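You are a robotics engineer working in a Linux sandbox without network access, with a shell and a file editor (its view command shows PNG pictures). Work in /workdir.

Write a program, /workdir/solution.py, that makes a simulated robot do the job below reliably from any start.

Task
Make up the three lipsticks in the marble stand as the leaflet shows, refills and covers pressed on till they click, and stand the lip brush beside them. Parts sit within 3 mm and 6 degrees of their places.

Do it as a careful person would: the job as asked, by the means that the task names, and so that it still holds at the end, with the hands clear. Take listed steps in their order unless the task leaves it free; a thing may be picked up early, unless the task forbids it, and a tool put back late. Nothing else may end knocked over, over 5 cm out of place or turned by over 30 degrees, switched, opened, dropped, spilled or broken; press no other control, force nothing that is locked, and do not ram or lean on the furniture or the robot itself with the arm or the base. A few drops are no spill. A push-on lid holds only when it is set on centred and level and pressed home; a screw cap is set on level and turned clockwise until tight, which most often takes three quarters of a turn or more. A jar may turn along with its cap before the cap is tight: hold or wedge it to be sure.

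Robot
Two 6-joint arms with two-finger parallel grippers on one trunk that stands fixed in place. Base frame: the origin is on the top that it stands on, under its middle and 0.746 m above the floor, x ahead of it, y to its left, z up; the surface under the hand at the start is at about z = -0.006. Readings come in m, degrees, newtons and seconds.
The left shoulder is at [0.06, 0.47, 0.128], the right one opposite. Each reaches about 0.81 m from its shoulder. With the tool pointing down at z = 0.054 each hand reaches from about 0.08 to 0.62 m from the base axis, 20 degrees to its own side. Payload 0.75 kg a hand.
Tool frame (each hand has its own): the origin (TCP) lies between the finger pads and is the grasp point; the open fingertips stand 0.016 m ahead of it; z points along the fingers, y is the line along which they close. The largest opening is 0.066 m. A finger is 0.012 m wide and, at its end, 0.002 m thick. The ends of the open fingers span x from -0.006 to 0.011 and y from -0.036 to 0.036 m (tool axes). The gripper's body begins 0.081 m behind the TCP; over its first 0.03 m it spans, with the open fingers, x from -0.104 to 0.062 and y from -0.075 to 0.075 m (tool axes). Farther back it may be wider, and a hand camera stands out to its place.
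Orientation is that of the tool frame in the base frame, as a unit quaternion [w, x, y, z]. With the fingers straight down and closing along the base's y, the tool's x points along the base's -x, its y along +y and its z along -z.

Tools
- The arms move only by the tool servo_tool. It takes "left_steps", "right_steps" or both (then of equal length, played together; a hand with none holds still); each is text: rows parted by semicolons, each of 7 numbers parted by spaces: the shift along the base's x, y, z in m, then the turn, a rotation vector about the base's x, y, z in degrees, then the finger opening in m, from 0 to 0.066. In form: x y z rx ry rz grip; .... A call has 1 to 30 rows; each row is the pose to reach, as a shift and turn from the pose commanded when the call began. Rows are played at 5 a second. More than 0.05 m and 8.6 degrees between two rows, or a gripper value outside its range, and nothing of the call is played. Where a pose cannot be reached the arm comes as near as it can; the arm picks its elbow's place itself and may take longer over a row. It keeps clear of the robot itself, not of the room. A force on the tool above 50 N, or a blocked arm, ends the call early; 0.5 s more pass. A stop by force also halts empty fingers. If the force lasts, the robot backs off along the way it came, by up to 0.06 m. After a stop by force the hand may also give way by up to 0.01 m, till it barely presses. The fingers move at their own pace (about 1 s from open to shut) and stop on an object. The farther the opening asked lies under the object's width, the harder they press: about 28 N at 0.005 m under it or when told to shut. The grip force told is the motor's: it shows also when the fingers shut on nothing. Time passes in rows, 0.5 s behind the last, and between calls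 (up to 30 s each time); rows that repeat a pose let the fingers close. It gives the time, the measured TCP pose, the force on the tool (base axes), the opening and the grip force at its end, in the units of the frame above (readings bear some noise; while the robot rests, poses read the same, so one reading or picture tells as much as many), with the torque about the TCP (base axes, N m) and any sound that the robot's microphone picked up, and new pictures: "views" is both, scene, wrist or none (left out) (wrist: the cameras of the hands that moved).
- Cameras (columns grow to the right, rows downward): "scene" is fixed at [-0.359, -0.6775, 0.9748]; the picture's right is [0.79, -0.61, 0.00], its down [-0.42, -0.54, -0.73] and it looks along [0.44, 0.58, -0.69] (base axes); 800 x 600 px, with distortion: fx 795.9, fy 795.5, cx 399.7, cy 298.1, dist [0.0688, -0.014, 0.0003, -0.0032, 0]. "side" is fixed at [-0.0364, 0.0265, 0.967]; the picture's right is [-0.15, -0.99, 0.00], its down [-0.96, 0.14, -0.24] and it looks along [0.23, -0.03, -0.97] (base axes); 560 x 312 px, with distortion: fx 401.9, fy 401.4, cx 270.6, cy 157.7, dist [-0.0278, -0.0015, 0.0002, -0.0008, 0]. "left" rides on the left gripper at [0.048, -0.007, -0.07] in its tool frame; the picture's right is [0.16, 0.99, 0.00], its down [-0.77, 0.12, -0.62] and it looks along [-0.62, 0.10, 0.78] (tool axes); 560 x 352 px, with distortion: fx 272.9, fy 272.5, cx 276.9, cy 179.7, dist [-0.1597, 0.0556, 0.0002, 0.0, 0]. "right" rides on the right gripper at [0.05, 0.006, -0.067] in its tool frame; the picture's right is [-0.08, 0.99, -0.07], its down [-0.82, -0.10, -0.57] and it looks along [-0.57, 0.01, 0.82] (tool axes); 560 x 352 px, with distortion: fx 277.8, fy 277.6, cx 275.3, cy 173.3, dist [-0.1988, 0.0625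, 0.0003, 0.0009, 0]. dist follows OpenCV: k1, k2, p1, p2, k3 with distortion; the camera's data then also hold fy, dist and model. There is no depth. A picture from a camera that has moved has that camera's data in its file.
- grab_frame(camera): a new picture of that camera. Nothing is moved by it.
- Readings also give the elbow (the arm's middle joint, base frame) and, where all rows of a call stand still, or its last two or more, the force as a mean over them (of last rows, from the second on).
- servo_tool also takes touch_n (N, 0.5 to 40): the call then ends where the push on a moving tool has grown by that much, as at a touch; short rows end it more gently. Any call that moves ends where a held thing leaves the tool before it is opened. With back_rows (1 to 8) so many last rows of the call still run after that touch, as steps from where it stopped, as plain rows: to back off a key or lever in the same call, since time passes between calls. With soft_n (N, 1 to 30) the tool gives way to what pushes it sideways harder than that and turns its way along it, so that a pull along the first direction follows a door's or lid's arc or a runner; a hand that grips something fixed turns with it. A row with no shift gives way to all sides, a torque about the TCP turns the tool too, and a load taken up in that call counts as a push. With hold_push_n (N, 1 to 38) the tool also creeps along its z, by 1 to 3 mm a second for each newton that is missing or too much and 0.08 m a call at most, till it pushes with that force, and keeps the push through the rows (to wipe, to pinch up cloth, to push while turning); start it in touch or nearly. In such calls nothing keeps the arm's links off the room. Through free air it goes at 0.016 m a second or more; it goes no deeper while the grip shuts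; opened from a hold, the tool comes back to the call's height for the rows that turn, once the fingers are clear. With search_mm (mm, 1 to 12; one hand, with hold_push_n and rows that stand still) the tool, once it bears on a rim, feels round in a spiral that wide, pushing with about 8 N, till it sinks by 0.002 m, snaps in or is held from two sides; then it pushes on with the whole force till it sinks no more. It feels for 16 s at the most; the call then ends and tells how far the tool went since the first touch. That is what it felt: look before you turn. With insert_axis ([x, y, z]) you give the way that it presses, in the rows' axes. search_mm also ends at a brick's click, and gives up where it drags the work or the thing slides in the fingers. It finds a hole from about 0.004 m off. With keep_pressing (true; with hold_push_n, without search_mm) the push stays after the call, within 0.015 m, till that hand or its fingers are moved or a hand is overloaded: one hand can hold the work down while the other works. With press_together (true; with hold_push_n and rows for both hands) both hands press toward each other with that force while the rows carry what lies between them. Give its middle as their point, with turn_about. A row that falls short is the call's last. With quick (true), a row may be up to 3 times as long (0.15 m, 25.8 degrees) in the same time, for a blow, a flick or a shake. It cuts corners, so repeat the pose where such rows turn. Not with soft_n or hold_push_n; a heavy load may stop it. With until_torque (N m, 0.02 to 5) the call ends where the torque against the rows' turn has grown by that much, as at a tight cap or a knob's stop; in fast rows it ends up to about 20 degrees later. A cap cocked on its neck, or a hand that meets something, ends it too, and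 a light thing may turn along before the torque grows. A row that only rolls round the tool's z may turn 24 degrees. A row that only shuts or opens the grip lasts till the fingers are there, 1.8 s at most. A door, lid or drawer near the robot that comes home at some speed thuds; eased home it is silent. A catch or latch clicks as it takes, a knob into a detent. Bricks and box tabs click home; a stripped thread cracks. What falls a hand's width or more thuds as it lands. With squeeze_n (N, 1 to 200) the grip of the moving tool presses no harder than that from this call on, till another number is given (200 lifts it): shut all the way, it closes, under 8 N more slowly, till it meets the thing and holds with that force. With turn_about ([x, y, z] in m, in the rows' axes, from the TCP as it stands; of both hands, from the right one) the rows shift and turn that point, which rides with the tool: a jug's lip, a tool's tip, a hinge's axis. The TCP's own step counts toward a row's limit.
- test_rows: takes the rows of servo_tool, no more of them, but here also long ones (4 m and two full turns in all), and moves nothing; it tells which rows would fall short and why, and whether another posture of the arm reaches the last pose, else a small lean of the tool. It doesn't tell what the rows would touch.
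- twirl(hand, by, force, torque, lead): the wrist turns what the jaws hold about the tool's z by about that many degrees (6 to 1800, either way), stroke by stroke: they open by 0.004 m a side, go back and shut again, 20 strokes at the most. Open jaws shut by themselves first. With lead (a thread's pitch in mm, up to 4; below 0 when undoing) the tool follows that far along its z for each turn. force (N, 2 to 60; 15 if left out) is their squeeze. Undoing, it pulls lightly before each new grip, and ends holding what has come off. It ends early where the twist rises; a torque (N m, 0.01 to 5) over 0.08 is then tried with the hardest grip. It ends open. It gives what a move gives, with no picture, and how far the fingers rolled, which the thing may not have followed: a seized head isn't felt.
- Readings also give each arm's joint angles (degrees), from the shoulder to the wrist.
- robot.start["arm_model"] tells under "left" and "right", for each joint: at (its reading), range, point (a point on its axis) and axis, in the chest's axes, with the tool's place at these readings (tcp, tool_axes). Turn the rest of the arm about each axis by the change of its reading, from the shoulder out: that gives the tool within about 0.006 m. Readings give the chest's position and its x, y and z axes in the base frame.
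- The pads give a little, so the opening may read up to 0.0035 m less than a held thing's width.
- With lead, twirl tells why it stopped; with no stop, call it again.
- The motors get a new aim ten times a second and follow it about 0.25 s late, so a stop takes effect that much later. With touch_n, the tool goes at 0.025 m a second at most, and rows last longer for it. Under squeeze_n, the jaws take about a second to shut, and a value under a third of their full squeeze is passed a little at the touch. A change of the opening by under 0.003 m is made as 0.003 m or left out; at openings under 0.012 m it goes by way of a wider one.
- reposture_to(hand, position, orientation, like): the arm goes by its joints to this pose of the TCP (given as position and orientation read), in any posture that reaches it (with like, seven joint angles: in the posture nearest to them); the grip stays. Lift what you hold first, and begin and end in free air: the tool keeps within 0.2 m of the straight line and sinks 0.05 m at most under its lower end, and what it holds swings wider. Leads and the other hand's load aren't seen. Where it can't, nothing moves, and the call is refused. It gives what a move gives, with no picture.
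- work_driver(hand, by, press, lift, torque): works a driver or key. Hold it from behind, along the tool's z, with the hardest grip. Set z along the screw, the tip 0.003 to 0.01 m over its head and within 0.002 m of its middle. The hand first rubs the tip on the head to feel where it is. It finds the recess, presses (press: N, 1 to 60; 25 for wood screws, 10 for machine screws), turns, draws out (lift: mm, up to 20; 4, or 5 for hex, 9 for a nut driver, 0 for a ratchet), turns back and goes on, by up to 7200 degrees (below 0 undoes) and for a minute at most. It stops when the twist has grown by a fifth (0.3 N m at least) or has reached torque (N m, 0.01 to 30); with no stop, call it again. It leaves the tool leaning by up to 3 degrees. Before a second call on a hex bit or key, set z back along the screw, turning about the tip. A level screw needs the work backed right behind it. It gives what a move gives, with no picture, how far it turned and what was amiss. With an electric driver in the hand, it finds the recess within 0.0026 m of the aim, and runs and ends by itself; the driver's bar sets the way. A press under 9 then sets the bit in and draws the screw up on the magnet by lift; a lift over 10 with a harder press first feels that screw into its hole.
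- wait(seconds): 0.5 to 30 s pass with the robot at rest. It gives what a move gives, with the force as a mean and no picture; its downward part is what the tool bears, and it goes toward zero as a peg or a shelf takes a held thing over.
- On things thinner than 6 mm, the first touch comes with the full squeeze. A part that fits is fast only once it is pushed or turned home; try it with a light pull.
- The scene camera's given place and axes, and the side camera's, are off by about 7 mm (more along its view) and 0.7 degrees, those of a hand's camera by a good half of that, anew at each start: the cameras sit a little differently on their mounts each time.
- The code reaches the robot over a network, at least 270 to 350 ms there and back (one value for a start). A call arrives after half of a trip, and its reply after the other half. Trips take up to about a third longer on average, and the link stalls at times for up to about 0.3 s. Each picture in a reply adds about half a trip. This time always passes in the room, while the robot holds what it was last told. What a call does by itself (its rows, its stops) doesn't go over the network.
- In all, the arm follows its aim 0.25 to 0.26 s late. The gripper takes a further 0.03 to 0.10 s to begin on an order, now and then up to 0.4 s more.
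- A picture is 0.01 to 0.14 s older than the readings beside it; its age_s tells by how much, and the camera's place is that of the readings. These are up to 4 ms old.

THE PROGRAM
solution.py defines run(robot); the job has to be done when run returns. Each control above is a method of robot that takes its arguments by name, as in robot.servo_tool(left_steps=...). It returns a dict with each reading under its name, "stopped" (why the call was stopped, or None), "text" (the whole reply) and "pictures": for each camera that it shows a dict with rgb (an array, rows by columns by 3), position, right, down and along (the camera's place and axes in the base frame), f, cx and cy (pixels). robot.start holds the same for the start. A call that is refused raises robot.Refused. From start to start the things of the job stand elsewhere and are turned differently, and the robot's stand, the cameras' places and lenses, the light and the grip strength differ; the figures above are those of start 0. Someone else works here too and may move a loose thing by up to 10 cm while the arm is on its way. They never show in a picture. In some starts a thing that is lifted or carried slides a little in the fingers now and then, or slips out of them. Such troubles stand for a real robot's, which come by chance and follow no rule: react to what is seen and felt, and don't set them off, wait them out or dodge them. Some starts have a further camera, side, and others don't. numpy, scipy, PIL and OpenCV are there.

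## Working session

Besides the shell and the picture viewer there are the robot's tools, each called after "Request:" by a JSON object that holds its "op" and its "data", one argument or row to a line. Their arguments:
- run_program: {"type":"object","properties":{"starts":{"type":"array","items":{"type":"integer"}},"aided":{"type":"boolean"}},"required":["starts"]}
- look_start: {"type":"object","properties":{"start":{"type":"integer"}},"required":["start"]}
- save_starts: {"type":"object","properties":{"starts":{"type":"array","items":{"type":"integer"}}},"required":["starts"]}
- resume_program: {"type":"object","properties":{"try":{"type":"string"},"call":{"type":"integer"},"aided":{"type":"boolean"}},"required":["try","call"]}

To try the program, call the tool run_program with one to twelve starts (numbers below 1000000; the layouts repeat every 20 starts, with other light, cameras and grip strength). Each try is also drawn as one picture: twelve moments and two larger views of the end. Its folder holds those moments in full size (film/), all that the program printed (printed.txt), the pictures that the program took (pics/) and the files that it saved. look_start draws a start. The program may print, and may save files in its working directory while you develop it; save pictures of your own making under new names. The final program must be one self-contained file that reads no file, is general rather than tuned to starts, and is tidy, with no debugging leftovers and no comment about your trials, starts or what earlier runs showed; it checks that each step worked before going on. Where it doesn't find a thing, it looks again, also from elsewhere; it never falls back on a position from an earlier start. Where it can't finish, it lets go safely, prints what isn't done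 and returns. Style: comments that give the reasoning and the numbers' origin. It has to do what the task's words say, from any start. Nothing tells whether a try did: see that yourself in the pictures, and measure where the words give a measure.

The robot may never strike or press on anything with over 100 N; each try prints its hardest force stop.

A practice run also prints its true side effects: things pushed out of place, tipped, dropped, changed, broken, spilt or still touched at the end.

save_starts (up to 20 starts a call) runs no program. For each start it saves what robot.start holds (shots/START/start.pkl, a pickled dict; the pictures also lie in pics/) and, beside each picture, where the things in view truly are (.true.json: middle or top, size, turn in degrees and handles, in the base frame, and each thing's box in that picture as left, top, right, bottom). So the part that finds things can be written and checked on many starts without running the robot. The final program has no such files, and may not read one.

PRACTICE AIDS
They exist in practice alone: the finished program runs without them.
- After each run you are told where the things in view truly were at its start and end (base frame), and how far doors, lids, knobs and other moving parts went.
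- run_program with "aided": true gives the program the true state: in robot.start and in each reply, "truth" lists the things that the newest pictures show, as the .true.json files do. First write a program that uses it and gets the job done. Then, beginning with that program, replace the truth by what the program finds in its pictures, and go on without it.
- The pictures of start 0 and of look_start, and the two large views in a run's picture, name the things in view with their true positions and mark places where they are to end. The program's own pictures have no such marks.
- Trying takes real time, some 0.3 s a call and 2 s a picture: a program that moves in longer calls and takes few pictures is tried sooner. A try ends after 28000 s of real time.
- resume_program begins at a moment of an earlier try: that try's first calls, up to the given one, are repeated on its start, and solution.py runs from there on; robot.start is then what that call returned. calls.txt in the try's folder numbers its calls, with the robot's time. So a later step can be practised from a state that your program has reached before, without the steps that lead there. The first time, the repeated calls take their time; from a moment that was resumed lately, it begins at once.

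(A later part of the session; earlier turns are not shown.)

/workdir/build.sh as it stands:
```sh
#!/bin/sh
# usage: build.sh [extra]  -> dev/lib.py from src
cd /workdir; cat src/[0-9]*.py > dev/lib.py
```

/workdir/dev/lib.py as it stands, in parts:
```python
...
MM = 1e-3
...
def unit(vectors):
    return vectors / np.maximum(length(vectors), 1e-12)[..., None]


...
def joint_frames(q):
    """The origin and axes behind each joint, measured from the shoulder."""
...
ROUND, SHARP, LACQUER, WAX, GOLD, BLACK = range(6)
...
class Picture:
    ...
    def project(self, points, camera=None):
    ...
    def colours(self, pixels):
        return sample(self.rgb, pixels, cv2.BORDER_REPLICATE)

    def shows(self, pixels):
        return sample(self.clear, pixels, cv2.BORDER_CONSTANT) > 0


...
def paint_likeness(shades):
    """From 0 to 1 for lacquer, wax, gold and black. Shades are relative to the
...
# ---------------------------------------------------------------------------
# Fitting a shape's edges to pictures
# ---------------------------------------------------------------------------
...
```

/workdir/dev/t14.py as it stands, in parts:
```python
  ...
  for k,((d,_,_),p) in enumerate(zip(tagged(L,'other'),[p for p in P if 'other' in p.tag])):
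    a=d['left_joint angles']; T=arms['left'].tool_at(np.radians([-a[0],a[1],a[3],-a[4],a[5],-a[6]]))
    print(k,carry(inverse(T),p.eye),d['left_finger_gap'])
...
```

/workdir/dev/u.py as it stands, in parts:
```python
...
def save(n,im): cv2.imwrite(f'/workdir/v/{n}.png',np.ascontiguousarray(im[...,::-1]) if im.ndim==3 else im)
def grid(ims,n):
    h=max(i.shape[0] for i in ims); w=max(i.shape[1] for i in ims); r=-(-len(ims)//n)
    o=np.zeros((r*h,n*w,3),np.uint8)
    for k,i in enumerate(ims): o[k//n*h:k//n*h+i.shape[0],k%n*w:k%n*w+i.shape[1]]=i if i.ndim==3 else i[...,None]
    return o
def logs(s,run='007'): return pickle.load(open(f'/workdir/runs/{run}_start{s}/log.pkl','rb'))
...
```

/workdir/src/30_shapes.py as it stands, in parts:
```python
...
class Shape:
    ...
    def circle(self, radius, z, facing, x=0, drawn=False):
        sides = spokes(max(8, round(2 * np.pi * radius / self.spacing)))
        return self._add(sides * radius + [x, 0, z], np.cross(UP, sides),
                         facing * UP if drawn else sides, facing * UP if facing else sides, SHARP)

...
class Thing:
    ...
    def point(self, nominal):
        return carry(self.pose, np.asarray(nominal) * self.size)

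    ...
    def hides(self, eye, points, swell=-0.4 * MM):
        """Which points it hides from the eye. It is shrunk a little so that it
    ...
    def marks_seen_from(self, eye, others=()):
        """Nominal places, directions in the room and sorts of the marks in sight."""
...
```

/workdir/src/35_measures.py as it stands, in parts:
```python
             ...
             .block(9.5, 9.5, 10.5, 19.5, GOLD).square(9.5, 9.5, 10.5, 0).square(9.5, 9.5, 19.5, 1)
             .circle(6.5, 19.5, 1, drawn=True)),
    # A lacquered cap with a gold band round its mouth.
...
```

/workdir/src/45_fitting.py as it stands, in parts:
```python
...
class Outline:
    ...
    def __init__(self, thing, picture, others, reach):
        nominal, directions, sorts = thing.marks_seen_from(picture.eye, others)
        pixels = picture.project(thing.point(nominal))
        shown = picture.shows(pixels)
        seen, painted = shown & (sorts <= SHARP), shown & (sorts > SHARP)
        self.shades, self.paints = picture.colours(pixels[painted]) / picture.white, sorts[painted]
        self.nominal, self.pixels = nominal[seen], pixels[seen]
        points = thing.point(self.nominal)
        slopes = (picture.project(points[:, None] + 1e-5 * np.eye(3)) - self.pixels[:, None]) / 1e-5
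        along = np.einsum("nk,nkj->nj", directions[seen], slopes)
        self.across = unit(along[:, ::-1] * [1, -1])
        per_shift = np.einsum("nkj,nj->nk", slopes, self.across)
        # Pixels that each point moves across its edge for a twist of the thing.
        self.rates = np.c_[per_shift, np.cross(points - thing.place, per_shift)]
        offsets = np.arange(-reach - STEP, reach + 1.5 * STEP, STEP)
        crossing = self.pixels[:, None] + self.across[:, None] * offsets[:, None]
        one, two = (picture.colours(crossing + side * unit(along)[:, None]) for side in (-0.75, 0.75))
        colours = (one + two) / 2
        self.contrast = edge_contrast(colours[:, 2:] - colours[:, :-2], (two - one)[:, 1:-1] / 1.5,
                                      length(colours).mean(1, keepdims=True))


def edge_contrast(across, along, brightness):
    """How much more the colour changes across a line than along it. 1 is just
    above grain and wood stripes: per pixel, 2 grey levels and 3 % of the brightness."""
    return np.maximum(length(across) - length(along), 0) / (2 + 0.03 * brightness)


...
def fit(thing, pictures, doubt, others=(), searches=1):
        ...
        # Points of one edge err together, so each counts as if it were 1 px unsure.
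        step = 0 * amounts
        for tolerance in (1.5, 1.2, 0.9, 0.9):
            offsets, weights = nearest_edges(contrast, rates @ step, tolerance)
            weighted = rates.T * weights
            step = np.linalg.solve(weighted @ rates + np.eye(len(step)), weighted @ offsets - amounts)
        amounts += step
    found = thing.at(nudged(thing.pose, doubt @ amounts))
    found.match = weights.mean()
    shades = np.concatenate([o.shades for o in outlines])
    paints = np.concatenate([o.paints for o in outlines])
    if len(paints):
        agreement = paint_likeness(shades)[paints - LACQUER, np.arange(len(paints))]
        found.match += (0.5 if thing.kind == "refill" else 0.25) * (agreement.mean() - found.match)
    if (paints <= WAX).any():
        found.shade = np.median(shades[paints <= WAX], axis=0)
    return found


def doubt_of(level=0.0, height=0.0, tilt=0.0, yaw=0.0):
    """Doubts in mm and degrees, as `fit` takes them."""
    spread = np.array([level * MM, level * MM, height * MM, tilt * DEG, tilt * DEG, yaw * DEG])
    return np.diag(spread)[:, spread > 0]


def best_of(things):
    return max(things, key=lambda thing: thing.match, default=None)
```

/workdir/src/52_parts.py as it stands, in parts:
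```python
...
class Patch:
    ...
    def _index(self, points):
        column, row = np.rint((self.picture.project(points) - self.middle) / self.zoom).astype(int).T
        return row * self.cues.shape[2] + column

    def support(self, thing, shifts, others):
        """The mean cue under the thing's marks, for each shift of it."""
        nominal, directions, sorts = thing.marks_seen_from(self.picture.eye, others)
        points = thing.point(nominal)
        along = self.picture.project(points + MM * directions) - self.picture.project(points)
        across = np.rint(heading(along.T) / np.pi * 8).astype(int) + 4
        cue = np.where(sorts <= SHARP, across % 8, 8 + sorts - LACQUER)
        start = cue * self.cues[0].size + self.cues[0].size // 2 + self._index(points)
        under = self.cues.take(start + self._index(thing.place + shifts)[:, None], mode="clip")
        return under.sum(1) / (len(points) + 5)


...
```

```bash
cd /workdir; python - <<'EOF'
s=open('src/52_parts.py').read()
s=s.replace('''        under = self.cues.take(start + self._index(thing.place + shifts)[:, None], mode="clip")
        return under.sum(1) / (len(points) + 5)''','''        moves = self._index(thing.place + shifts) - self._index(thing.place)
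        return self.cues.take(start + moves[:, None], mode="clip").sum(1) / (len(points) + 5)''')
open('src/52_parts.py','w').write(s)
s=open('src/45_fitting.py').read()
a=s.index("    found.match = weights.mean()"); b=s.index("def doubt_of")
s=s[:a]+'''    found.match = weights.mean()
    rate_paint(found, outlines)
    return found


def rate_paint(thing, outlines):
    """Note the thing's shade, and count into its match whether its paints are
    where they belong, and not just outside its outline."""
    shades = np.concatenate([o.shades for o in outlines])
    paints = np.concatenate([o.paints for o in outlines])
    if not len(paints):
        return
    agreement = paint_likeness(shades)[paints - LACQUER, np.arange(len(paints))].mean()
    if paints.min() <= WAX:
        thing.shade = np.median(shades[paints == paints.min()], axis=0)
        beside = np.concatenate([o.shades_beside() for o in outlines])
        agreement -= 2 * paint_likeness(beside)[paints.min() - LACQUER].sum() / (len(beside) + 9)
    thing.match += (0.5 if thing.kind == "refill" else 0.25) * (agreement - thing.match)


'''+s[b:]
s=s.replace('''        nominal, directions, sorts = thing.marks_seen_from(picture.eye, others)
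''','''        self.thing, self.picture, self.others = thing, picture, others
        nominal, directions, sorts = thing.marks_seen_from(picture.eye, others)
''')
s=s.replace('''

def edge_contrast''','''
    def shades_beside(self):
        """Shades 2 mm outside the outline, where no known thing accounts for them."""
        eye, points = self.picture.eye, self.thing.point(self.nominal)
        aside = 2 * MM * unit(self.rates[:, :3])
        points = np.r_[points + aside, points - aside]
        for thing in (self.thing, *self.others):
            points = points[~thing.hides(eye, 3 * points - 2 * eye, MM)]
        pixels = self.picture.project(points)
        return self.picture.colours(pixels[self.picture.shows(pixels)]) / self.picture.white


def edge_contrast''')
open('src/45_fitting.py','w').write(s)
s=open('src/35_measures.py').read()
s=s.replace("5.8","5.5").replace(".circle(6.5, 19.5",".circle(5.9, 19.5")
open('src/35_measures.py','w').write(s)
EOF
./build.sh; cd dev; export OMP_NUM_THREADS=1 OPENBLAS_NUM_THREADS=1; time python t21.py refill,case
```

```text
5 13s | br 0.72 e2 t0/0 | ca 0.65 e2 t0/0(-0.19 -0.17 0.32) | ca 0.53 e1 t1/0(0.08 -0.05 0.52) | ca 0.62 e1 t1/0(-0.02 0.25 0.17) | co 0.75 e2 t90/90 | co 0.68 e1 t92/90 | co 0.68 e2 t89/90 | re 0.64 e1 t1/0(0.48 -0.18 0.42) | re 0.53 e1 t1/0(0.67 -0.36 0.27) | re 0.66 e1 t1/0(0.43 0.07 0.26) || 
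0 12s | br 0.64 e3 t0/0 | ca 0.57 e3 t2/0(0.03 0.41 0.22) | ca 0.43 e2 t1/0(0.11 -0.14 0.62) | ca 0.60 e2 t1/0(-0.14 -0.18 0.38) | co 0.67 e2 t95/95 | co 0.64 e3 t90/90 | co 0.65 e4 t91/90 | re 0.51 e2 t95/90(0.49 0.09 0.45) | re 0.63 e2 t0/0(0.84 -0.19 0.22) | re 0.67 e1 t0/0(0.46 0.24 0.25) || 
1 13s | br 0.61 e2 t1/0 | ca 0.48 e4 t0/0(0.08 0.15 0.25) | ca 0.42 e3 t0/0(0.10 -0.14 0.57) | ca 0.60 e2 t0/0(-0.16 -0.14 0.22) | co 0.69 e1 t89/90 | co 0.62 e2 t87/90 | co 0.60 e2 t89/90 | re 0.53 e3 t90/90(0.52 0.12 0.52) | re 0.67 e1 t85/90(0.71 0.02 0.28) | re 0.42 e3 t87/90(0.40 0.29 0.27) || 
2 12s | br 0.65 e2 t0/0 | ca 0.55 e1 t18/20(0.04 0.32 0.22) | ca 0.33 e3 t8/0(0.10 -0.16 0.64) | ca 0.59 e2 t2/0(-0.33 -0.12 0.32) | co 0.68 e1 t90/90 | co 0.64 e2 t104/102 | co 0.74 e1 t91/90 | re 0.71 e1 t90/90(0.79 0.06 0.28) | re 0.71 e2 t1/0(0.48 0.11 0.25) | re 0.68 e2 t2/0(0.54 -0.05 0.42) || 
3 14s | br 0.68 e1 t0/0 | ca 0.65 e1 t1/0(-0.16 -0.23 0.24) | ca 0.66 e2 t88/90(0.02 -0.01 0.93) | ca 0.48 e2 t0/0(0.14 0.07 0.21) | co 0.78 e1 t89/90 | co 0.70 e1 t91/90 | co 0.73 e1 t90/90 | re 0.70 e1 t2/0(0.59 0.33 0.19) | re 0.70 e1 t1/0(0.84 -0.06 0.21) | re 0.60 e0 t88/90(0.50 0.15 0.41) || 
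7 12s | br 0.62 e2 t0/0 | ca 0.69 e1 t1/0(-0.35 -0.07 0.30) | ca 0.44 e1 t0/0(0.09 -0.12 0.56) | ca 0.69 e1 t0/0(0.00 0.43 0.17) | co 0.72 e2 t90/90 | co 0.64 e3 t90/90 | co 0.67 e3 t90/90 | re 0.67 e3 t87/90(0.51 -0.02 0.36) | re 0.76 e4 t91/90(1.04 0.07 0.20) | re 0.74 e1 t89/90(0.46 0.22 0.26) || brush 0.37 [0.06 0.03 0.  ]
8 13s | br 0.70 e2 t0/0 | ca 0.48 e1 t0/0(0.07 0.12 0.21) | ca 0.39 e2 t4/0(0.11 -0.18 0.51) | ca 0.73 e1 t0/0(-0.34 -0.06 0.27) | co 0.70 e1 t85/84 | co 0.66 e1 t91/90 | co 0.71 e1 t88/90 | re 0.70 e1 t92/90(0.65 -0.13 0.35) | re 0.65 e1 t0/0(0.55 -0.11 0.45) | re 0.70 e0 t2/0(0.48 0.18 0.26) || 
12 12s | br 0.67 e2 t0/0 | ca 0.56 e3 t1/0(0.06 0.27 0.19) | ca 0.39 e4 t1/0(0.08 -0.10 0.44) | ca 0.60 e3 t89/90(-0.91 0.07 0.46) | co 0.70 e1 t89/90 | co 0.65 e1 t91/90 | co 0.72 e1 t89/90 | re 0.70 e2 t2/0(0.55 -0.02 0.38) | re 0.71 e2 t90/90(0.72 -0.11 0.24) | re 0.59 e3 t83/90(0.37 0.27 0.26) || brush 0.37 [ 0.04 -0.05  0.  ]
14 12s | br 0.65 e1 t0/0 | ca 0.59 e2 t1/0(-0.06 0.39 0.19) | ca 0.38 e2 t3/0(0.11 -0.11 0.60) | ca 0.59 e3 t13/14(-0.46 -0.15 0.37) | co 0.74 e1 t89/90 | co 0.66 e1 t89/90 | co 0.72 e2 t89/90 | re 0.63 e2 t95/90(0.45 -0.01 0.37) | re 0.62 e3 t1/0(0.80 -0.32 0.20) | re 0.55 e1 t78/90(0.47 0.35 0.22) || brush 0.31 [0.18 0.12 0.  ]
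17 12s | br 0.64 e3 t0/0 | ca 0.66 e2 t0/0(-0.18 -0.12 0.30) | ca 0.38 e1 t0/0(0.11 -0.15 0.50) | ca 0.52 e1 t0/0(0.19 0.14 0.21) | co 0.72 e2 t90/90 | co 0.74 e2 t89/90 | co 0.80 e1 t90/90 | re 0.74 e1 t88/90(0.93 0.13 0.20) | re 0.77 e1 t88/90(0.52 0.44 0.20) | re 0.45 e2 t91/90(0.50 0.12 0.42) || 
real	1m4.264s
user	2m5.223s
sys	0m0.939s
```

```bash
cd /workdir/dev; cat > t24.py <<'EOF'
from u import *
from lib import *
def gtorque(q):
    def U(q):
        o,R=joint_frames(q)
        return 9.81*(.8*(R[1]@[.01,0,.2])[2]+.73*(o[2]+R[2]@[0,0,.18])[2]+.75*(o[3]+R[5]@[-.02,0,.1])[2])
    return np.array([(U(q-d)-U(q+d))/2e-4 for d in np.eye(6)*1e-4])
ims=[]
for s in (5,2,7,14):
  L=logs(s)
  for h,g in (('left',-1),('right',1))[s%2:][:1]:
    Q=lambda d:(lambda a:np.radians([g*a[0],a[1],a[3],g*a[4],a[5],g*a[6]]))(d[h+'_joint angles'])
    R=[]; D=[d for d in L if 'aim' in d]
    for a,b in zip(D,D[1:]):
        if h in b['pictures']: R.append((np.degrees(b['aim'][h]-Q(b)),np.degrees(Q(b)-Q(a)),gtorque(Q(b))))
    E,M,G=np.array(R).transpose(1,0,2)
    for j in range(6):
        im=np.full((200,280,3),255,np.uint8); im[::20,::3]=180; im[120]=0; im[:,0]=0; sc=np.abs(G[:,j]).max()+1e-6
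        for k,(e,m,gg) in enumerate(zip(E[:,j],M[:,j],G[:,j])): cv2.circle(im,(int(140+130*gg/sc) if j else 20+k*10,int(120-e*40)),3,(255,0,0) if m>.3 else (0,0,255) if m<-.3 else (0,180,0),-1)
        cv2.putText(im,'s%d j%d g%.2f'%(s,j,sc),(5,14),0,.45,(0,0,0)); ims.append(im)
save('a',grid(ims,6))
EOF
python t24.py
```

```text
(no output)
```

View /workdir/v/a.png

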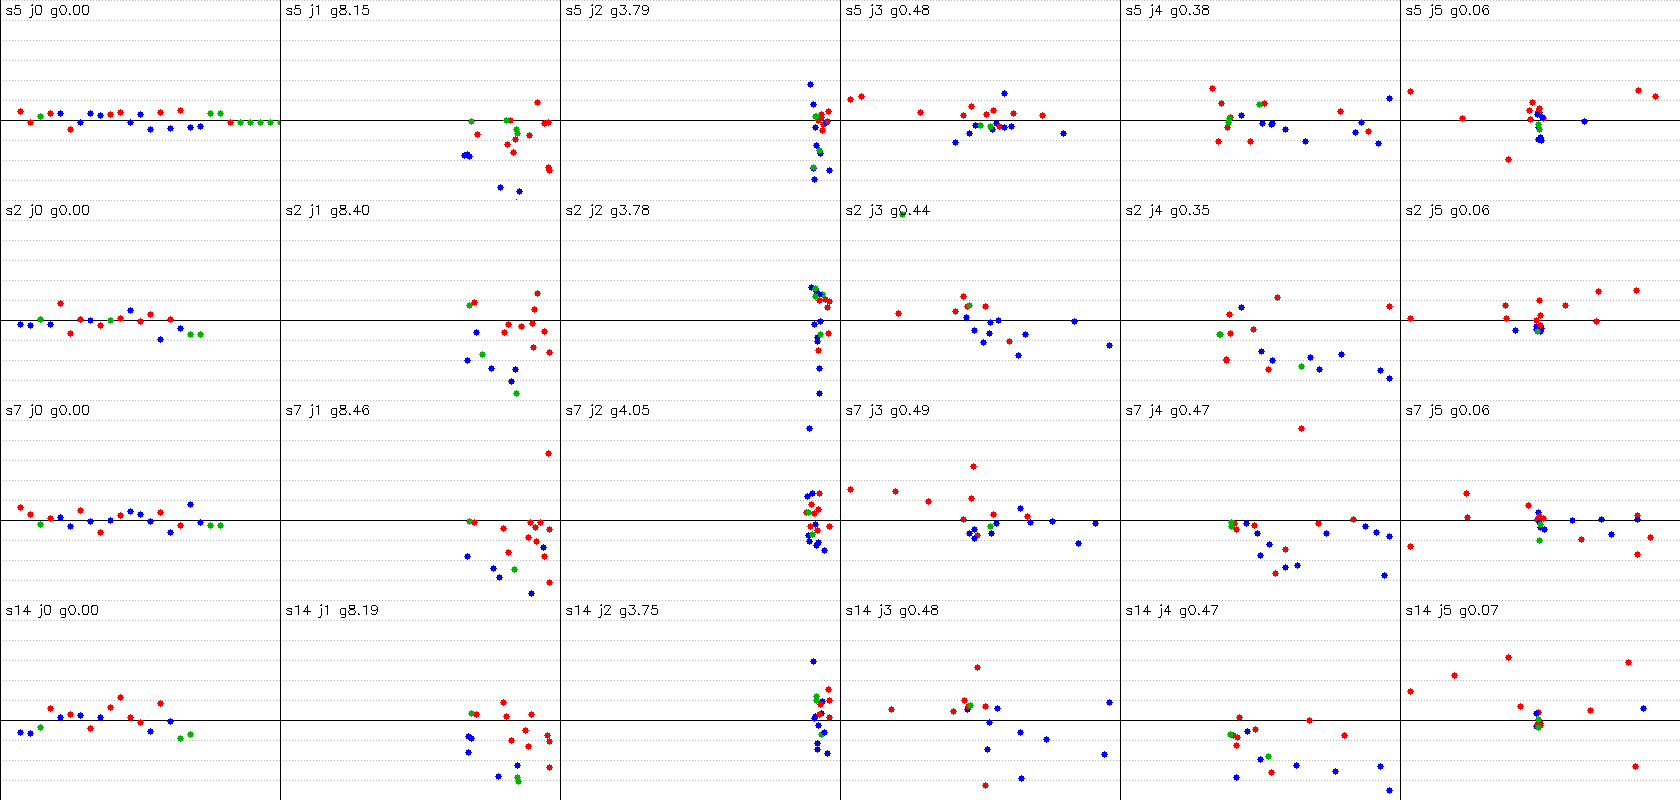

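```bash
cd /workdir && ls -la . src dev runs && cat build.sh && wc -l src/* && cat src/10_geometry.py src/20_kinematics.py
```

```text
.:
total 88
drwxr-xr-x  9 agent agent  4096 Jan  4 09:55 .
drwxr-xr-x 22 root  root   4096 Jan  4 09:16 ..
-rwxr-xr-x  1 agent agent   104 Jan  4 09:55 build.sh
drwxr-xr-x  2 agent agent  4096 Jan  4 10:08 dev
drwxr-xr-x  2 agent agent  4096 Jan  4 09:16 pics
drwxr-xr-x 18 agent agent  4096 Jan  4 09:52 runs
drwxr-xr-x 42 agent agent  4096 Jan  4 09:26 shots
-rw-r--r--  1 agent agent 10197 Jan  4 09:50 solution.py
drwxr-xr-x  2 agent agent  4096 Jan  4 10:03 src
drwxr-xr-x  3 agent agent  4096 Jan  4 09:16 start0
-rw-r--r--  1 agent agent 30866 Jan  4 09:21 truth.txt
drwxr-xr-x  2 agent agent  4096 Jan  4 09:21 v

dev:
total 180
drwxr-xr-x 2 agent agent  4096 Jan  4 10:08 .
drwxr-xr-x 9 agent agent  4096 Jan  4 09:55 ..
-rw-r--r-- 1 agent agent  3249 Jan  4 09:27 base0.py
-rw-r--r-- 1 agent agent  1171 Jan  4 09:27 e1.py
-rw-r--r-- 1 agent agent  1580 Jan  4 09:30 e2.py
-rw-r--r-- 1 agent agent  2008 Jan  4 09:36 e3.py
-rw-r--r-- 1 agent agent  5215 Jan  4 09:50 e4.py
-rw-r--r-- 1 agent agent 44297 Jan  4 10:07 lib.py
-rw-r--r-- 1 agent agent  1224 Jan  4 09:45 mock0.py
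-rw-r--r-- 1 agent agent   683 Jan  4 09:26 t1.py
-rw-r--r-- 1 agent agent  1418 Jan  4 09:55 t10.py
-rw-r--r-- 1 agent agent   548 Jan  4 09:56 t11.py
-rw-r--r-- 1 agent agent  1750 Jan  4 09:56 t12.py
-rw-r--r-- 1 agent agent  1211 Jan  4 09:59 t13.py
-rw-r--r-- 1 agent agent  1464 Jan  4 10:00 t14.py
-rw-r--r-- 1 agent agent   848 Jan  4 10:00 t15.py
-rw-r--r-- 1 agent agent  1132 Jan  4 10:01 t16.py
-rw-r--r-- 1 agent agent   828 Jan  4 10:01 t17.py
-rw-r--r-- 1 agent agent  1717 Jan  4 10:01 t18.py
-rw-r--r-- 1 agent agent   650 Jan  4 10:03 t19.py
-rw-r--r-- 1 agent agent   567 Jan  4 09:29 t2.py
-rw-r--r-- 1 agent agent  1483 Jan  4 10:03 t20.py
-rw-r--r-- 1 agent agent  1478 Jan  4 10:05 t21.py
-rw-r--r-- 1 agent agent   924 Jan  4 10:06 t22.py
-rw-r--r-- 1 agent agent   927 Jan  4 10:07 t23.py
-rw-r--r-- 1 agent agent  1111 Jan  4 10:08 t24.py
-rw-r--r-- 1 agent agent  2627 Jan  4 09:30 t3.py
-rw-r--r-- 1 agent agent  2209 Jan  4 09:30 t4.py
-rw-r--r-- 1 agent agent  1371 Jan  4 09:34 t5.py
-rw-r--r-- 1 agent agent   472 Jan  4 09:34 t6.py
-rw-r--r-- 1 agent agent  2112 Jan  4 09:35 t7.py
-rw-r--r-- 1 agent agent   900 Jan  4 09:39 t8.py
-rw-r--r-- 1 agent agent   537 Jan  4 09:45 t9.py
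-rw-r--r-- 1 agent agent  2711 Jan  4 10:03 u.py

runs:
total 72
drwxr-xr-x 18 agent agent 4096 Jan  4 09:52 .
drwxr-xr-x  9 agent agent 4096 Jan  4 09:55 ..
drwxr-xr-x  4 agent agent 4096 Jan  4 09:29 003_start5
drwxr-xr-x  4 agent agent 4096 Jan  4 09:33 004_start22
drwxr-xr-x  4 agent agent 4096 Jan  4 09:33 004_start5
drwxr-xr-x  4 agent agent 4096 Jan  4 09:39 005_start13
drwxr-xr-x  4 agent agent 4096 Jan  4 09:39 005_start30
drwxr-xr-x  4 agent agent 4096 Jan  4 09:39 005_start5
drwxr-xr-x  4 agent agent 4096 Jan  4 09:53 007_start0
drwxr-xr-x  4 agent agent 4096 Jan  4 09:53 007_start1
drwxr-xr-x  4 agent agent 4096 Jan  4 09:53 007_start12
drwxr-xr-x  4 agent agent 4096 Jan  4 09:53 007_start14
drwxr-xr-x  4 agent agent 4096 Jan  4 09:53 007_start17
drwxr-xr-x  4 agent agent 4096 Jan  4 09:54 007_start2
drwxr-xr-x  4 agent agent 4096 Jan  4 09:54 007_start3
drwxr-xr-x  4 agent agent 4096 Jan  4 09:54 007_start5
drwxr-xr-x  4 agent agent 4096 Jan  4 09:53 007_start7
drwxr-xr-x  4 agent agent 4096 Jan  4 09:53 007_start8

src:
total 72
drwxr-xr-x 2 agent agent 4096 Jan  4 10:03 .
drwxr-xr-x 9 agent agent 4096 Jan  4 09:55 ..
-rw-r--r-- 1 agent agent 2027 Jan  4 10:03 10_geometry.py
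-rw-r--r-- 1 agent agent 2988 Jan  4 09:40 20_kinematics.py
-rw-r--r-- 1 agent agent 7152 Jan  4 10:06 30_shapes.py
-rw-r--r-- 1 agent agent 3658 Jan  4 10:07 35_measures.py
-rw-r--r-- 1 agent agent 4120 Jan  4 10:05 40_pictures.py
-rw-r--r-- 1 agent agent 6908 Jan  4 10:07 45_fitting.py
-rw-r--r-- 1 agent agent 3049 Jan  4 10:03 50_stand.py
-rw-r--r-- 1 agent agent 8832 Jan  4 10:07 52_parts.py
-rw-r--r-- 1 agent agent 2090 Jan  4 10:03 53_leaflet.py
-rw-r--r-- 1 agent agent 2585 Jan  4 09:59 55_calibration.py
-rw-r--r-- 1 agent agent  888 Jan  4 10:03 60_arm.py
#!/bin/sh
# usage: build.sh [extra]  -> dev/lib.py from src
cd /workdir; cat src/[0-9]*.py > dev/lib.py
   91 src/10_geometry.py
   68 src/20_kinematics.py
  154 src/30_shapes.py
   74 src/35_measures.py
   99 src/40_pictures.py
  135 src/45_fitting.py
   60 src/50_stand.py
  170 src/52_parts.py
   37 src/53_leaflet.py
   48 src/55_calibration.py
   20 src/60_arm.py
  956 total
import itertools

import cv2
import numpy as np
from scipy.ndimage import gaussian_filter, gaussian_filter1d, maximum_filter, maximum_filter1d
from scipy.optimize import least_squares
from scipy.spatial.transform import Rotation

MM = 1e-3
DEG = np.pi / 180
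UP = np.array([0.0, 0.0, 1.0])


class Trouble(Exception):
    """A step did not work out; the message says how."""


# ---------------------------------------------------------------------------
# Poses (4 x 4 matrices)
# ---------------------------------------------------------------------------

def turn(vector):
    return cv2.Rodrigues(np.array(vector, float))[0]


def rot_x(angle):
    return turn([angle, 0, 0])


def rot_y(angle):
    return turn([0, angle, 0])


def rot_z(angle):
    return turn([0, 0, angle])


def pose(position=(0, 0, 0), axes=np.eye(3)):
    T = np.eye(4)
    T[:3, :3], T[:3, 3] = axes, position
    return T


def inverse(T):
    return np.linalg.inv(T)


def carry(T, points):
    return np.asarray(points) @ T[:3, :3].T + T[:3, 3]


def shifted(T, shift):
    T = T.copy()
    T[..., :3, 3] += shift
    return T


def nudged(T, twist):
    """T shifted by twist[:3] and turned about its own origin by twist[3:]."""
    return pose(T[:3, 3] + twist[:3], turn(twist[3:]) @ T[:3, :3])


def twist_between(A, B):
    """The twist that nudges A into B."""
    return np.r_[B[:3, 3] - A[:3, 3], Rotation.from_matrix(B[:3, :3] @ A[:3, :3].T).as_rotvec()]


def length(vectors):
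    return np.linalg.norm(vectors, axis=-1)


def unit(vectors):
    return vectors / np.maximum(length(vectors), 1e-12)[..., None]


def heading(vector):
    return np.arctan2(vector[1], vector[0])


def wrapped(angle):
    return (angle + np.pi) % (2 * np.pi) - np.pi


def lean(T):
    """The angle between a pose's z axis and the vertical."""
    return np.arccos(np.clip(T[2, 2], -1, 1))


def lattice(*axes):
    """All combinations of the given values, one to a row."""
    return np.stack(np.meshgrid(*axes, indexing="ij"), -1).reshape(-1, len(axes))


# ---------------------------------------------------------------------------
# Kinematics. Joints: waist, shoulder, elbow, forearm roll, wrist, tool roll.
# ---------------------------------------------------------------------------

# Link lengths and joint ranges follow from robot.start["arm_model"]. The ranges
# are narrowed to keep off the stops, the stretched elbow (11 degrees) and the
# straight wrist, where small moves of the tool need large ones of the joints.
UPPER_ARM = np.array([0.05955, 0.0, 0.3])
FOREARM = 0.3
HAND = 0.1997
JOINT_LOW = np.array([-130, -90, 22, -110, 14, -169]) * DEG
JOINT_HIGH = np.array([130, 66, 165, 110, 122, 169]) * DEG


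def joint_frames(q):
    """The origin and axes behind each joint, measured from the shoulder."""
    waist = rot_z(q[0])
    upper = waist @ rot_y(q[1])
    fore = upper @ rot_y(q[2])
    rolled = fore @ rot_z(q[3])
    bent = rolled @ rot_y(q[4])
    elbow = upper @ UPPER_ARM
    wrist = elbow + FOREARM * fore[:, 2]
    origins = np.array([0 * elbow, 0 * elbow, elbow, wrist, wrist, wrist + HAND * bent[:, 2]])
    return origins, [waist, upper, fore, rolled, bent, bent @ rot_z(q[5])]


def forward(q):
    origins, axes = joint_frames(q)
    return pose(origins[-1], axes[-1])


def jacobian(q):
    """The tool's twist for each joint's turn, one to a column."""
    origins, axes = joint_frames(q)
    about = np.array([R[:, k] for R, k in zip(axes, (2, 1, 1, 2, 1, 2))])
    return np.c_[np.cross(about, origins[-1] - origins), about].T


def backward(T):
    """Joint angles (elbow up, wrist bent down) for one or many poses; NaN if too far."""
    R = T[..., :3, :3]
    wrist = T[..., :3, 3] - HAND * R[..., 2]
    upper, crook = length(UPPER_ARM), np.arctan2(UPPER_ARM[0], UPPER_ARM[2])
    cosine = (length(wrist) ** 2 - upper ** 2 - FOREARM ** 2) / (2 * upper * FOREARM)
    bend = np.where(abs(cosine) < 1, np.arccos(np.clip(cosine, -1, 1)), np.nan)
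    waist = np.arctan2(wrist[..., 1], wrist[..., 0])
    slope = (np.arctan2(length(wrist[..., :2]), wrist[..., 2])
             - np.arctan2(FOREARM * np.sin(bend), upper + FOREARM * np.cos(bend)))
    out = np.stack([np.cos(waist), np.sin(waist), 0 * waist], -1)
    fore_z = out * np.sin(slope + bend)[..., None] + UP * np.cos(slope + bend)[..., None]
    fore_y = np.cross(UP, out)
    M = np.stack([np.cross(fore_y, fore_z), fore_y, fore_z], -2) @ R
    return np.stack([waist, slope - crook, bend + crook, np.arctan2(M[..., 1, 2], M[..., 0, 2]),
                     np.arccos(np.clip(M[..., 2, 2], -1, 1)),
                     np.arctan2(M[..., 2, 1], -M[..., 2, 0])], -1)


def joint_margin(q):
    """How far the worst joint is inside its range; negative if outside or out of reach."""
    return np.nan_to_num(np.minimum(q - JOINT_LOW, JOINT_HIGH - q).min(-1), nan=-1.0)


def pointing_down(yaw, tilt=0.0):
    """Tool axes with the camera looking toward `yaw`; `tilt` swings the camera's side up."""
    return rot_z(yaw) @ rot_y(np.pi + tilt)
```

```bash
cd /workdir && cat src/30_shapes.py src/35_measures.py
```

```text
# ---------------------------------------------------------------------------
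# Shapes. A thing is a few square or round solids, with marks on them: points
# along its edges, and points on its faces that tell their paint.
# ---------------------------------------------------------------------------

# A round side makes an edge only where it turns away from the eye.
ROUND, SHARP, LACQUER, WAX, GOLD, BLACK = range(6)


class Shape:
    """Built in mm, kept in m. A mark is a row of: place, direction, the outward
    normals of the two faces that meet there, and its sort."""

    def __init__(self, spacing):
        self.spacing = spacing
        self.solids = []
        self.marks = np.zeros((0, 13))

    def _add(self, places, direction, face_a, face_b, sort):
        columns = np.broadcast_arrays(places * MM, direction, face_a, face_b)
        self.marks = np.r_[self.marks, np.c_[np.hstack(columns), np.full(len(places), sort)]]
        return self

    def line(self, a, b, face_a=UP, face_b=UP, sort=SHARP):
        a, b = np.array(a, float), np.array(b, float)
        count = max(1, round(length(b - a) / self.spacing / (1 if sort <= SHARP else 2)))
        shares = (np.arange(count) + 1)[:, None] / (count + 1)
        return self._add(a + (b - a) * shares, unit(b - a), face_a, face_b, sort)

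    def square(self, half_x, half_y, z, facing, x=0, y=0, drawn=False):
        """A level rim. `facing` is 1 or -1 on a top or bottom and 0 for a band
        round the sides; a `drawn` one lies within the top or bottom."""
        corners = np.array([[1, 1, 0], [-1, 1, 0], [-1, -1, 0], [1, -1, 0]]) * [half_x, half_y, 0]
        for a, b in zip(corners, np.roll(corners, -1, 0)):
            side = unit(a + b)
            self.line(a + [x, y, z], b + [x, y, z],
                      facing * UP if drawn else side, facing * UP if facing else side)
        return self

    def circle(self, radius, z, facing, x=0, drawn=False):
        sides = spokes(max(8, round(2 * np.pi * radius / self.spacing)))
        return self._add(sides * radius + [x, 0, z], np.cross(UP, sides),
                         facing * UP if drawn else sides, facing * UP if facing else sides, SHARP)

    def solid(self, half_x, half_y, low, high, is_round=False):
        self.solids.append((UP * (low + high) / 2 * MM,
                            np.array([half_x, half_y, (high - low) / 2]) * MM, is_round))
        return self

    def block(self, half_x, half_y, low, high, paint=None):
        for sx, sy in itertools.product((-1, 1), repeat=2):
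            self.line([sx * half_x, sy * half_y, low], [sx * half_x, sy * half_y, high],
                      np.array([sx, 0, 0]), np.array([0, sy, 0]))
        for side, share in itertools.product(spokes(4), (-0.6, 0, 0.6)) if paint else ():
            foot = (side + share * np.cross(UP, side)) * half_x
            self.line(foot + low * UP, foot + high * UP, side, side, paint)
        return self.solid(half_x, half_y, low, high)

    def end(self, half, z, facing, paint):
        spread = np.array([-0.6, 0, 0.6]) * half
        return self._add(lattice(spread, spread, [z]), UP, facing * UP, facing * UP, paint)

    def rod(self, low_radius, high_radius, low, high, paint=None):
        half_step = rot_z(np.pi / 24)
        for number, side in enumerate(spokes(24)):
            ends = side * low_radius + low * UP, side * high_radius + high * UP
            self.line(*ends, half_step @ side, half_step.T @ side, ROUND)
            if paint and number % 4 == 0:
                self.line(*ends, side, side, paint)
        for share in (0.25, 0.75) if low_radius != high_radius else (0.5,):
            radius, z = low_radius + share * (high_radius - low_radius), low + share * (high - low)
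            half = min(share, 1 - share) * (high - low)
            self.solid(radius, radius, z - half, z + half, is_round=True)
        return self


def spokes(count):
    angles = np.arange(count) * 2 * np.pi / count
    return np.c_[np.cos(angles), np.sin(angles), np.zeros(count)]


class Thing:
    """A shape at a pose. `size` is this set's factor on the nominal measures."""

    def __init__(self, kind, T, size=1.0, colour=None):
        self.kind, self.pose, self.size, self.colour = kind, T, size, colour
        self.shape = SHAPES[kind]
        self.match, self.shade = 0.0, np.ones(3)

    def __str__(self):
        return f"{self.colour} {self.kind}" if self.colour else self.kind

    @property
    def place(self):
        return self.pose[:3, 3]

    @property
    def skin(self):
        return self.point(self.shape.marks[:, :3])

    def at(self, T):
        return Thing(self.kind, T, self.size, self.colour)

    def point(self, nominal):
        return carry(self.pose, np.asarray(nominal) * self.size)

    def nominal(self, points):
        return (points - self.place) @ self.pose[:3, :3] / self.size

    def distance(self, points):
        """How far each point is from the surface; negative inside."""
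        local = self.nominal(points)
        nearest = np.inf
        for middle, half, is_round in self.shape.solids:
            beyond = abs(local - middle) - half
            if is_round:
                beyond = np.stack([length(local[..., :2]) - half[0], beyond[..., 2]], -1)
            nearest = np.minimum(
                nearest, length(np.maximum(beyond, 0)) + np.minimum(beyond.max(-1), 0))
        return nearest * self.size

    def overlaps(self, other):
        return other.distance(np.r_[self.skin, [self.place]]).min() < -4 * MM

    def hides(self, eye, points, swell=-0.4 * MM):
        """Which points it hides from the eye. It is shrunk a little so that it
        does not hide its own marks."""
        start = self.nominal(eye)
        rays = self.nominal(points) - start + 1e-12
        hidden = np.zeros(len(points), bool)
        for middle, half, is_round in self.shape.solids:
            a, b = (middle - half - swell - start) / rays, (middle + half + swell - start) / rays
            enter = np.maximum(np.minimum(a, b).max(1), 0)
            leave = np.minimum(np.maximum(a, b).min(1), 1)
            hit = enter < leave
            if is_round:
                closest = np.clip(-(rays[:, :2] @ start[:2]) / length(rays[:, :2]) ** 2, enter, leave)
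                hit &= length(start[:2] + rays[:, :2] * closest[:, None]) < half[0] + swell
            hidden |= hit
        return hidden

    def marks_seen_from(self, eye, others=()):
        """Nominal places, directions in the room and sorts of the marks in sight."""
        marks = self.shape.marks
        sight, sorts = unit(self.nominal(eye) - marks[:, :3]), marks[:, 12]
        a, b = (sight * marks[:, 6:9]).sum(1), (sight * marks[:, 9:12]).sum(1)
        # Paint seen at a grazing angle is blurred into what lies beside it.
        marks = marks[np.select([sorts == ROUND, sorts == SHARP],
                                [a * b < 0, np.maximum(a, b) > 0], a > 0.3)]
        for thing in (self, *others):
            marks = marks[~thing.hides(eye, self.point(marks[:, :3]))]
        return marks[:, :3], marks[:, 3:6] @ self.pose[:3, :3].T, marks[:, 12].astype(int)


# ---------------------------------------------------------------------------
# The set's design, in mm, measured in calibrated close-ups. All of it grows by
# one factor, which the stand tells. A part's origin is its middle and its z
# points up once it is in its place; a block's origin is the middle of its top.
# ---------------------------------------------------------------------------

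STAND_HALF, STAND_HEIGHT = (85, 35), 30
POCKETS, BRUSH_HOLE = (-60, -18, 24), 62.5          # along the stand
RACK_HALF, RACK_HEIGHT = (88, 24), 20
RACK_HOLES, RACK_DEPTH = (-66, -22, 22, 66), 16
BOARD = 6                                           # the boards' thickness
HALF_LENGTH = {"case": 19.5, "refill": 27.5, "cover": 26, "brush": 53.5}


def stand_shape():
    shape = Shape(5).block(*STAND_HALF, -STAND_HEIGHT, 0).square(*STAND_HALF, 0, 1)
    for x in POCKETS:
        shape.square(13.2, 13.2, 0, 1, x=x, drawn=True)
    return shape.circle(5.6, 0, 1, x=BRUSH_HOLE, drawn=True)


def rack_shape():
    shape = Shape(5).block(*RACK_HALF, -RACK_HEIGHT, 0).square(*RACK_HALF, 0, 1)
    for x in RACK_HOLES:
        shape.circle(6.5, 0, 1, x=x, drawn=True)
    return shape


# The leaflet is an A3 sheet that leans back. Measured from its middle: the three
# covers in its view from above, and the three refills in its third step.
LEAFLET_HALF, LEAFLET_SLOPE = (210, 150), 62 * DEG
DRAWN_COVERS = ((75.5, -84), (109.5, -84), (143.5, -84))
DRAWN_REFILLS = ((21.5, 71), (41, 67.5), (60, 64))


def leaflet_shape():
    shape = Shape(8).solid(*LEAFLET_HALF, -100, 0).square(*LEAFLET_HALF, 0, 1, drawn=True)
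    for x, y in DRAWN_COVERS:
        shape.square(11, 11, 0, 1, x, y, drawn=True)
    return shape.square(69, 29, 0, 1, 124, -84, drawn=True)


SHAPES = {
    "leaflet": leaflet_shape(),
    "stand": stand_shape(),
    "rack": rack_shape(),
    # The camera pole at the robot's middle, and the foot of each arm.
    "pole": Shape(20).rod(55, 55, 0, 75).solid(30, 30, 75, 600, is_round=True),
    "foot": Shape(20).block(115, 110, 0, 150).square(115, 110, 0, -1),
    # A lacquered body under a gold collar with a round bore.
    "case": (Shape(2.5).block(12, 12, -19.5, 10.5, LACQUER).end(12, -19.5, -1, LACQUER)
             .square(12, 12, -19.5, -1).square(12, 12, 10.5, 1)
             .block(9.5, 9.5, 10.5, 19.5, GOLD).square(9.5, 9.5, 10.5, 0).square(9.5, 9.5, 19.5, 1)
             .circle(5.9, 19.5, 1, drawn=True)),
    # A lacquered cap with a gold band round its mouth.
    "cover": (Shape(2.5).block(12, 12, -23, 26, LACQUER).end(12, 26, 1, LACQUER).square(12, 12, 26, 1)
              .block(12, 12, -26, -23, GOLD).square(12, 12, -23, 0).square(12, 12, -26, -1)
              .square(10, 10, -26, -1, drawn=True).end(10, -26, -1, BLACK)),
    # A gold stem, a sleeve in the wax's shade, a gold ring and the wax.
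    "refill": (Shape(2).rod(5.5, 5.5, -27.5, -9.5, GOLD).circle(5.5, -27.5, -1)
               .rod(7.5, 7.5, -9.5, 7.5, WAX).circle(7.5, -9.5, -1).circle(7.5, 7.5, 1)
               .circle(6, 9.5, 0).rod(6, 6, 9.5, 22, WAX)
               .solid(4.5, 4.5, 22, 26, is_round=True).end(4, 26, 1, WAX)),
    "brush": (Shape(3).rod(4.5, 6.2, -53.5, 15, BLACK).rod(5, 5, 15, 37, GOLD).circle(5.5, 15, 1)
              .rod(4, 3, 37, 52)),
}

# A finger's cross-sections, as the other hand's camera shows them (tool axes, mm):
# z, x from and to, y from and to (beyond half the opening).
FINGER_SECTIONS = np.array([[15.5, -1, 9, 0, 1.5], [-33, -20, 22, 3.5, 23], [-52, -27, 27, 5, 26],
                            [-80, -24, 24, 6, 26]])
FINGER = np.concatenate([lattice(s[1:3], s[3:5], s[:1]) for s in FINGER_SECTIONS]) * MM
```

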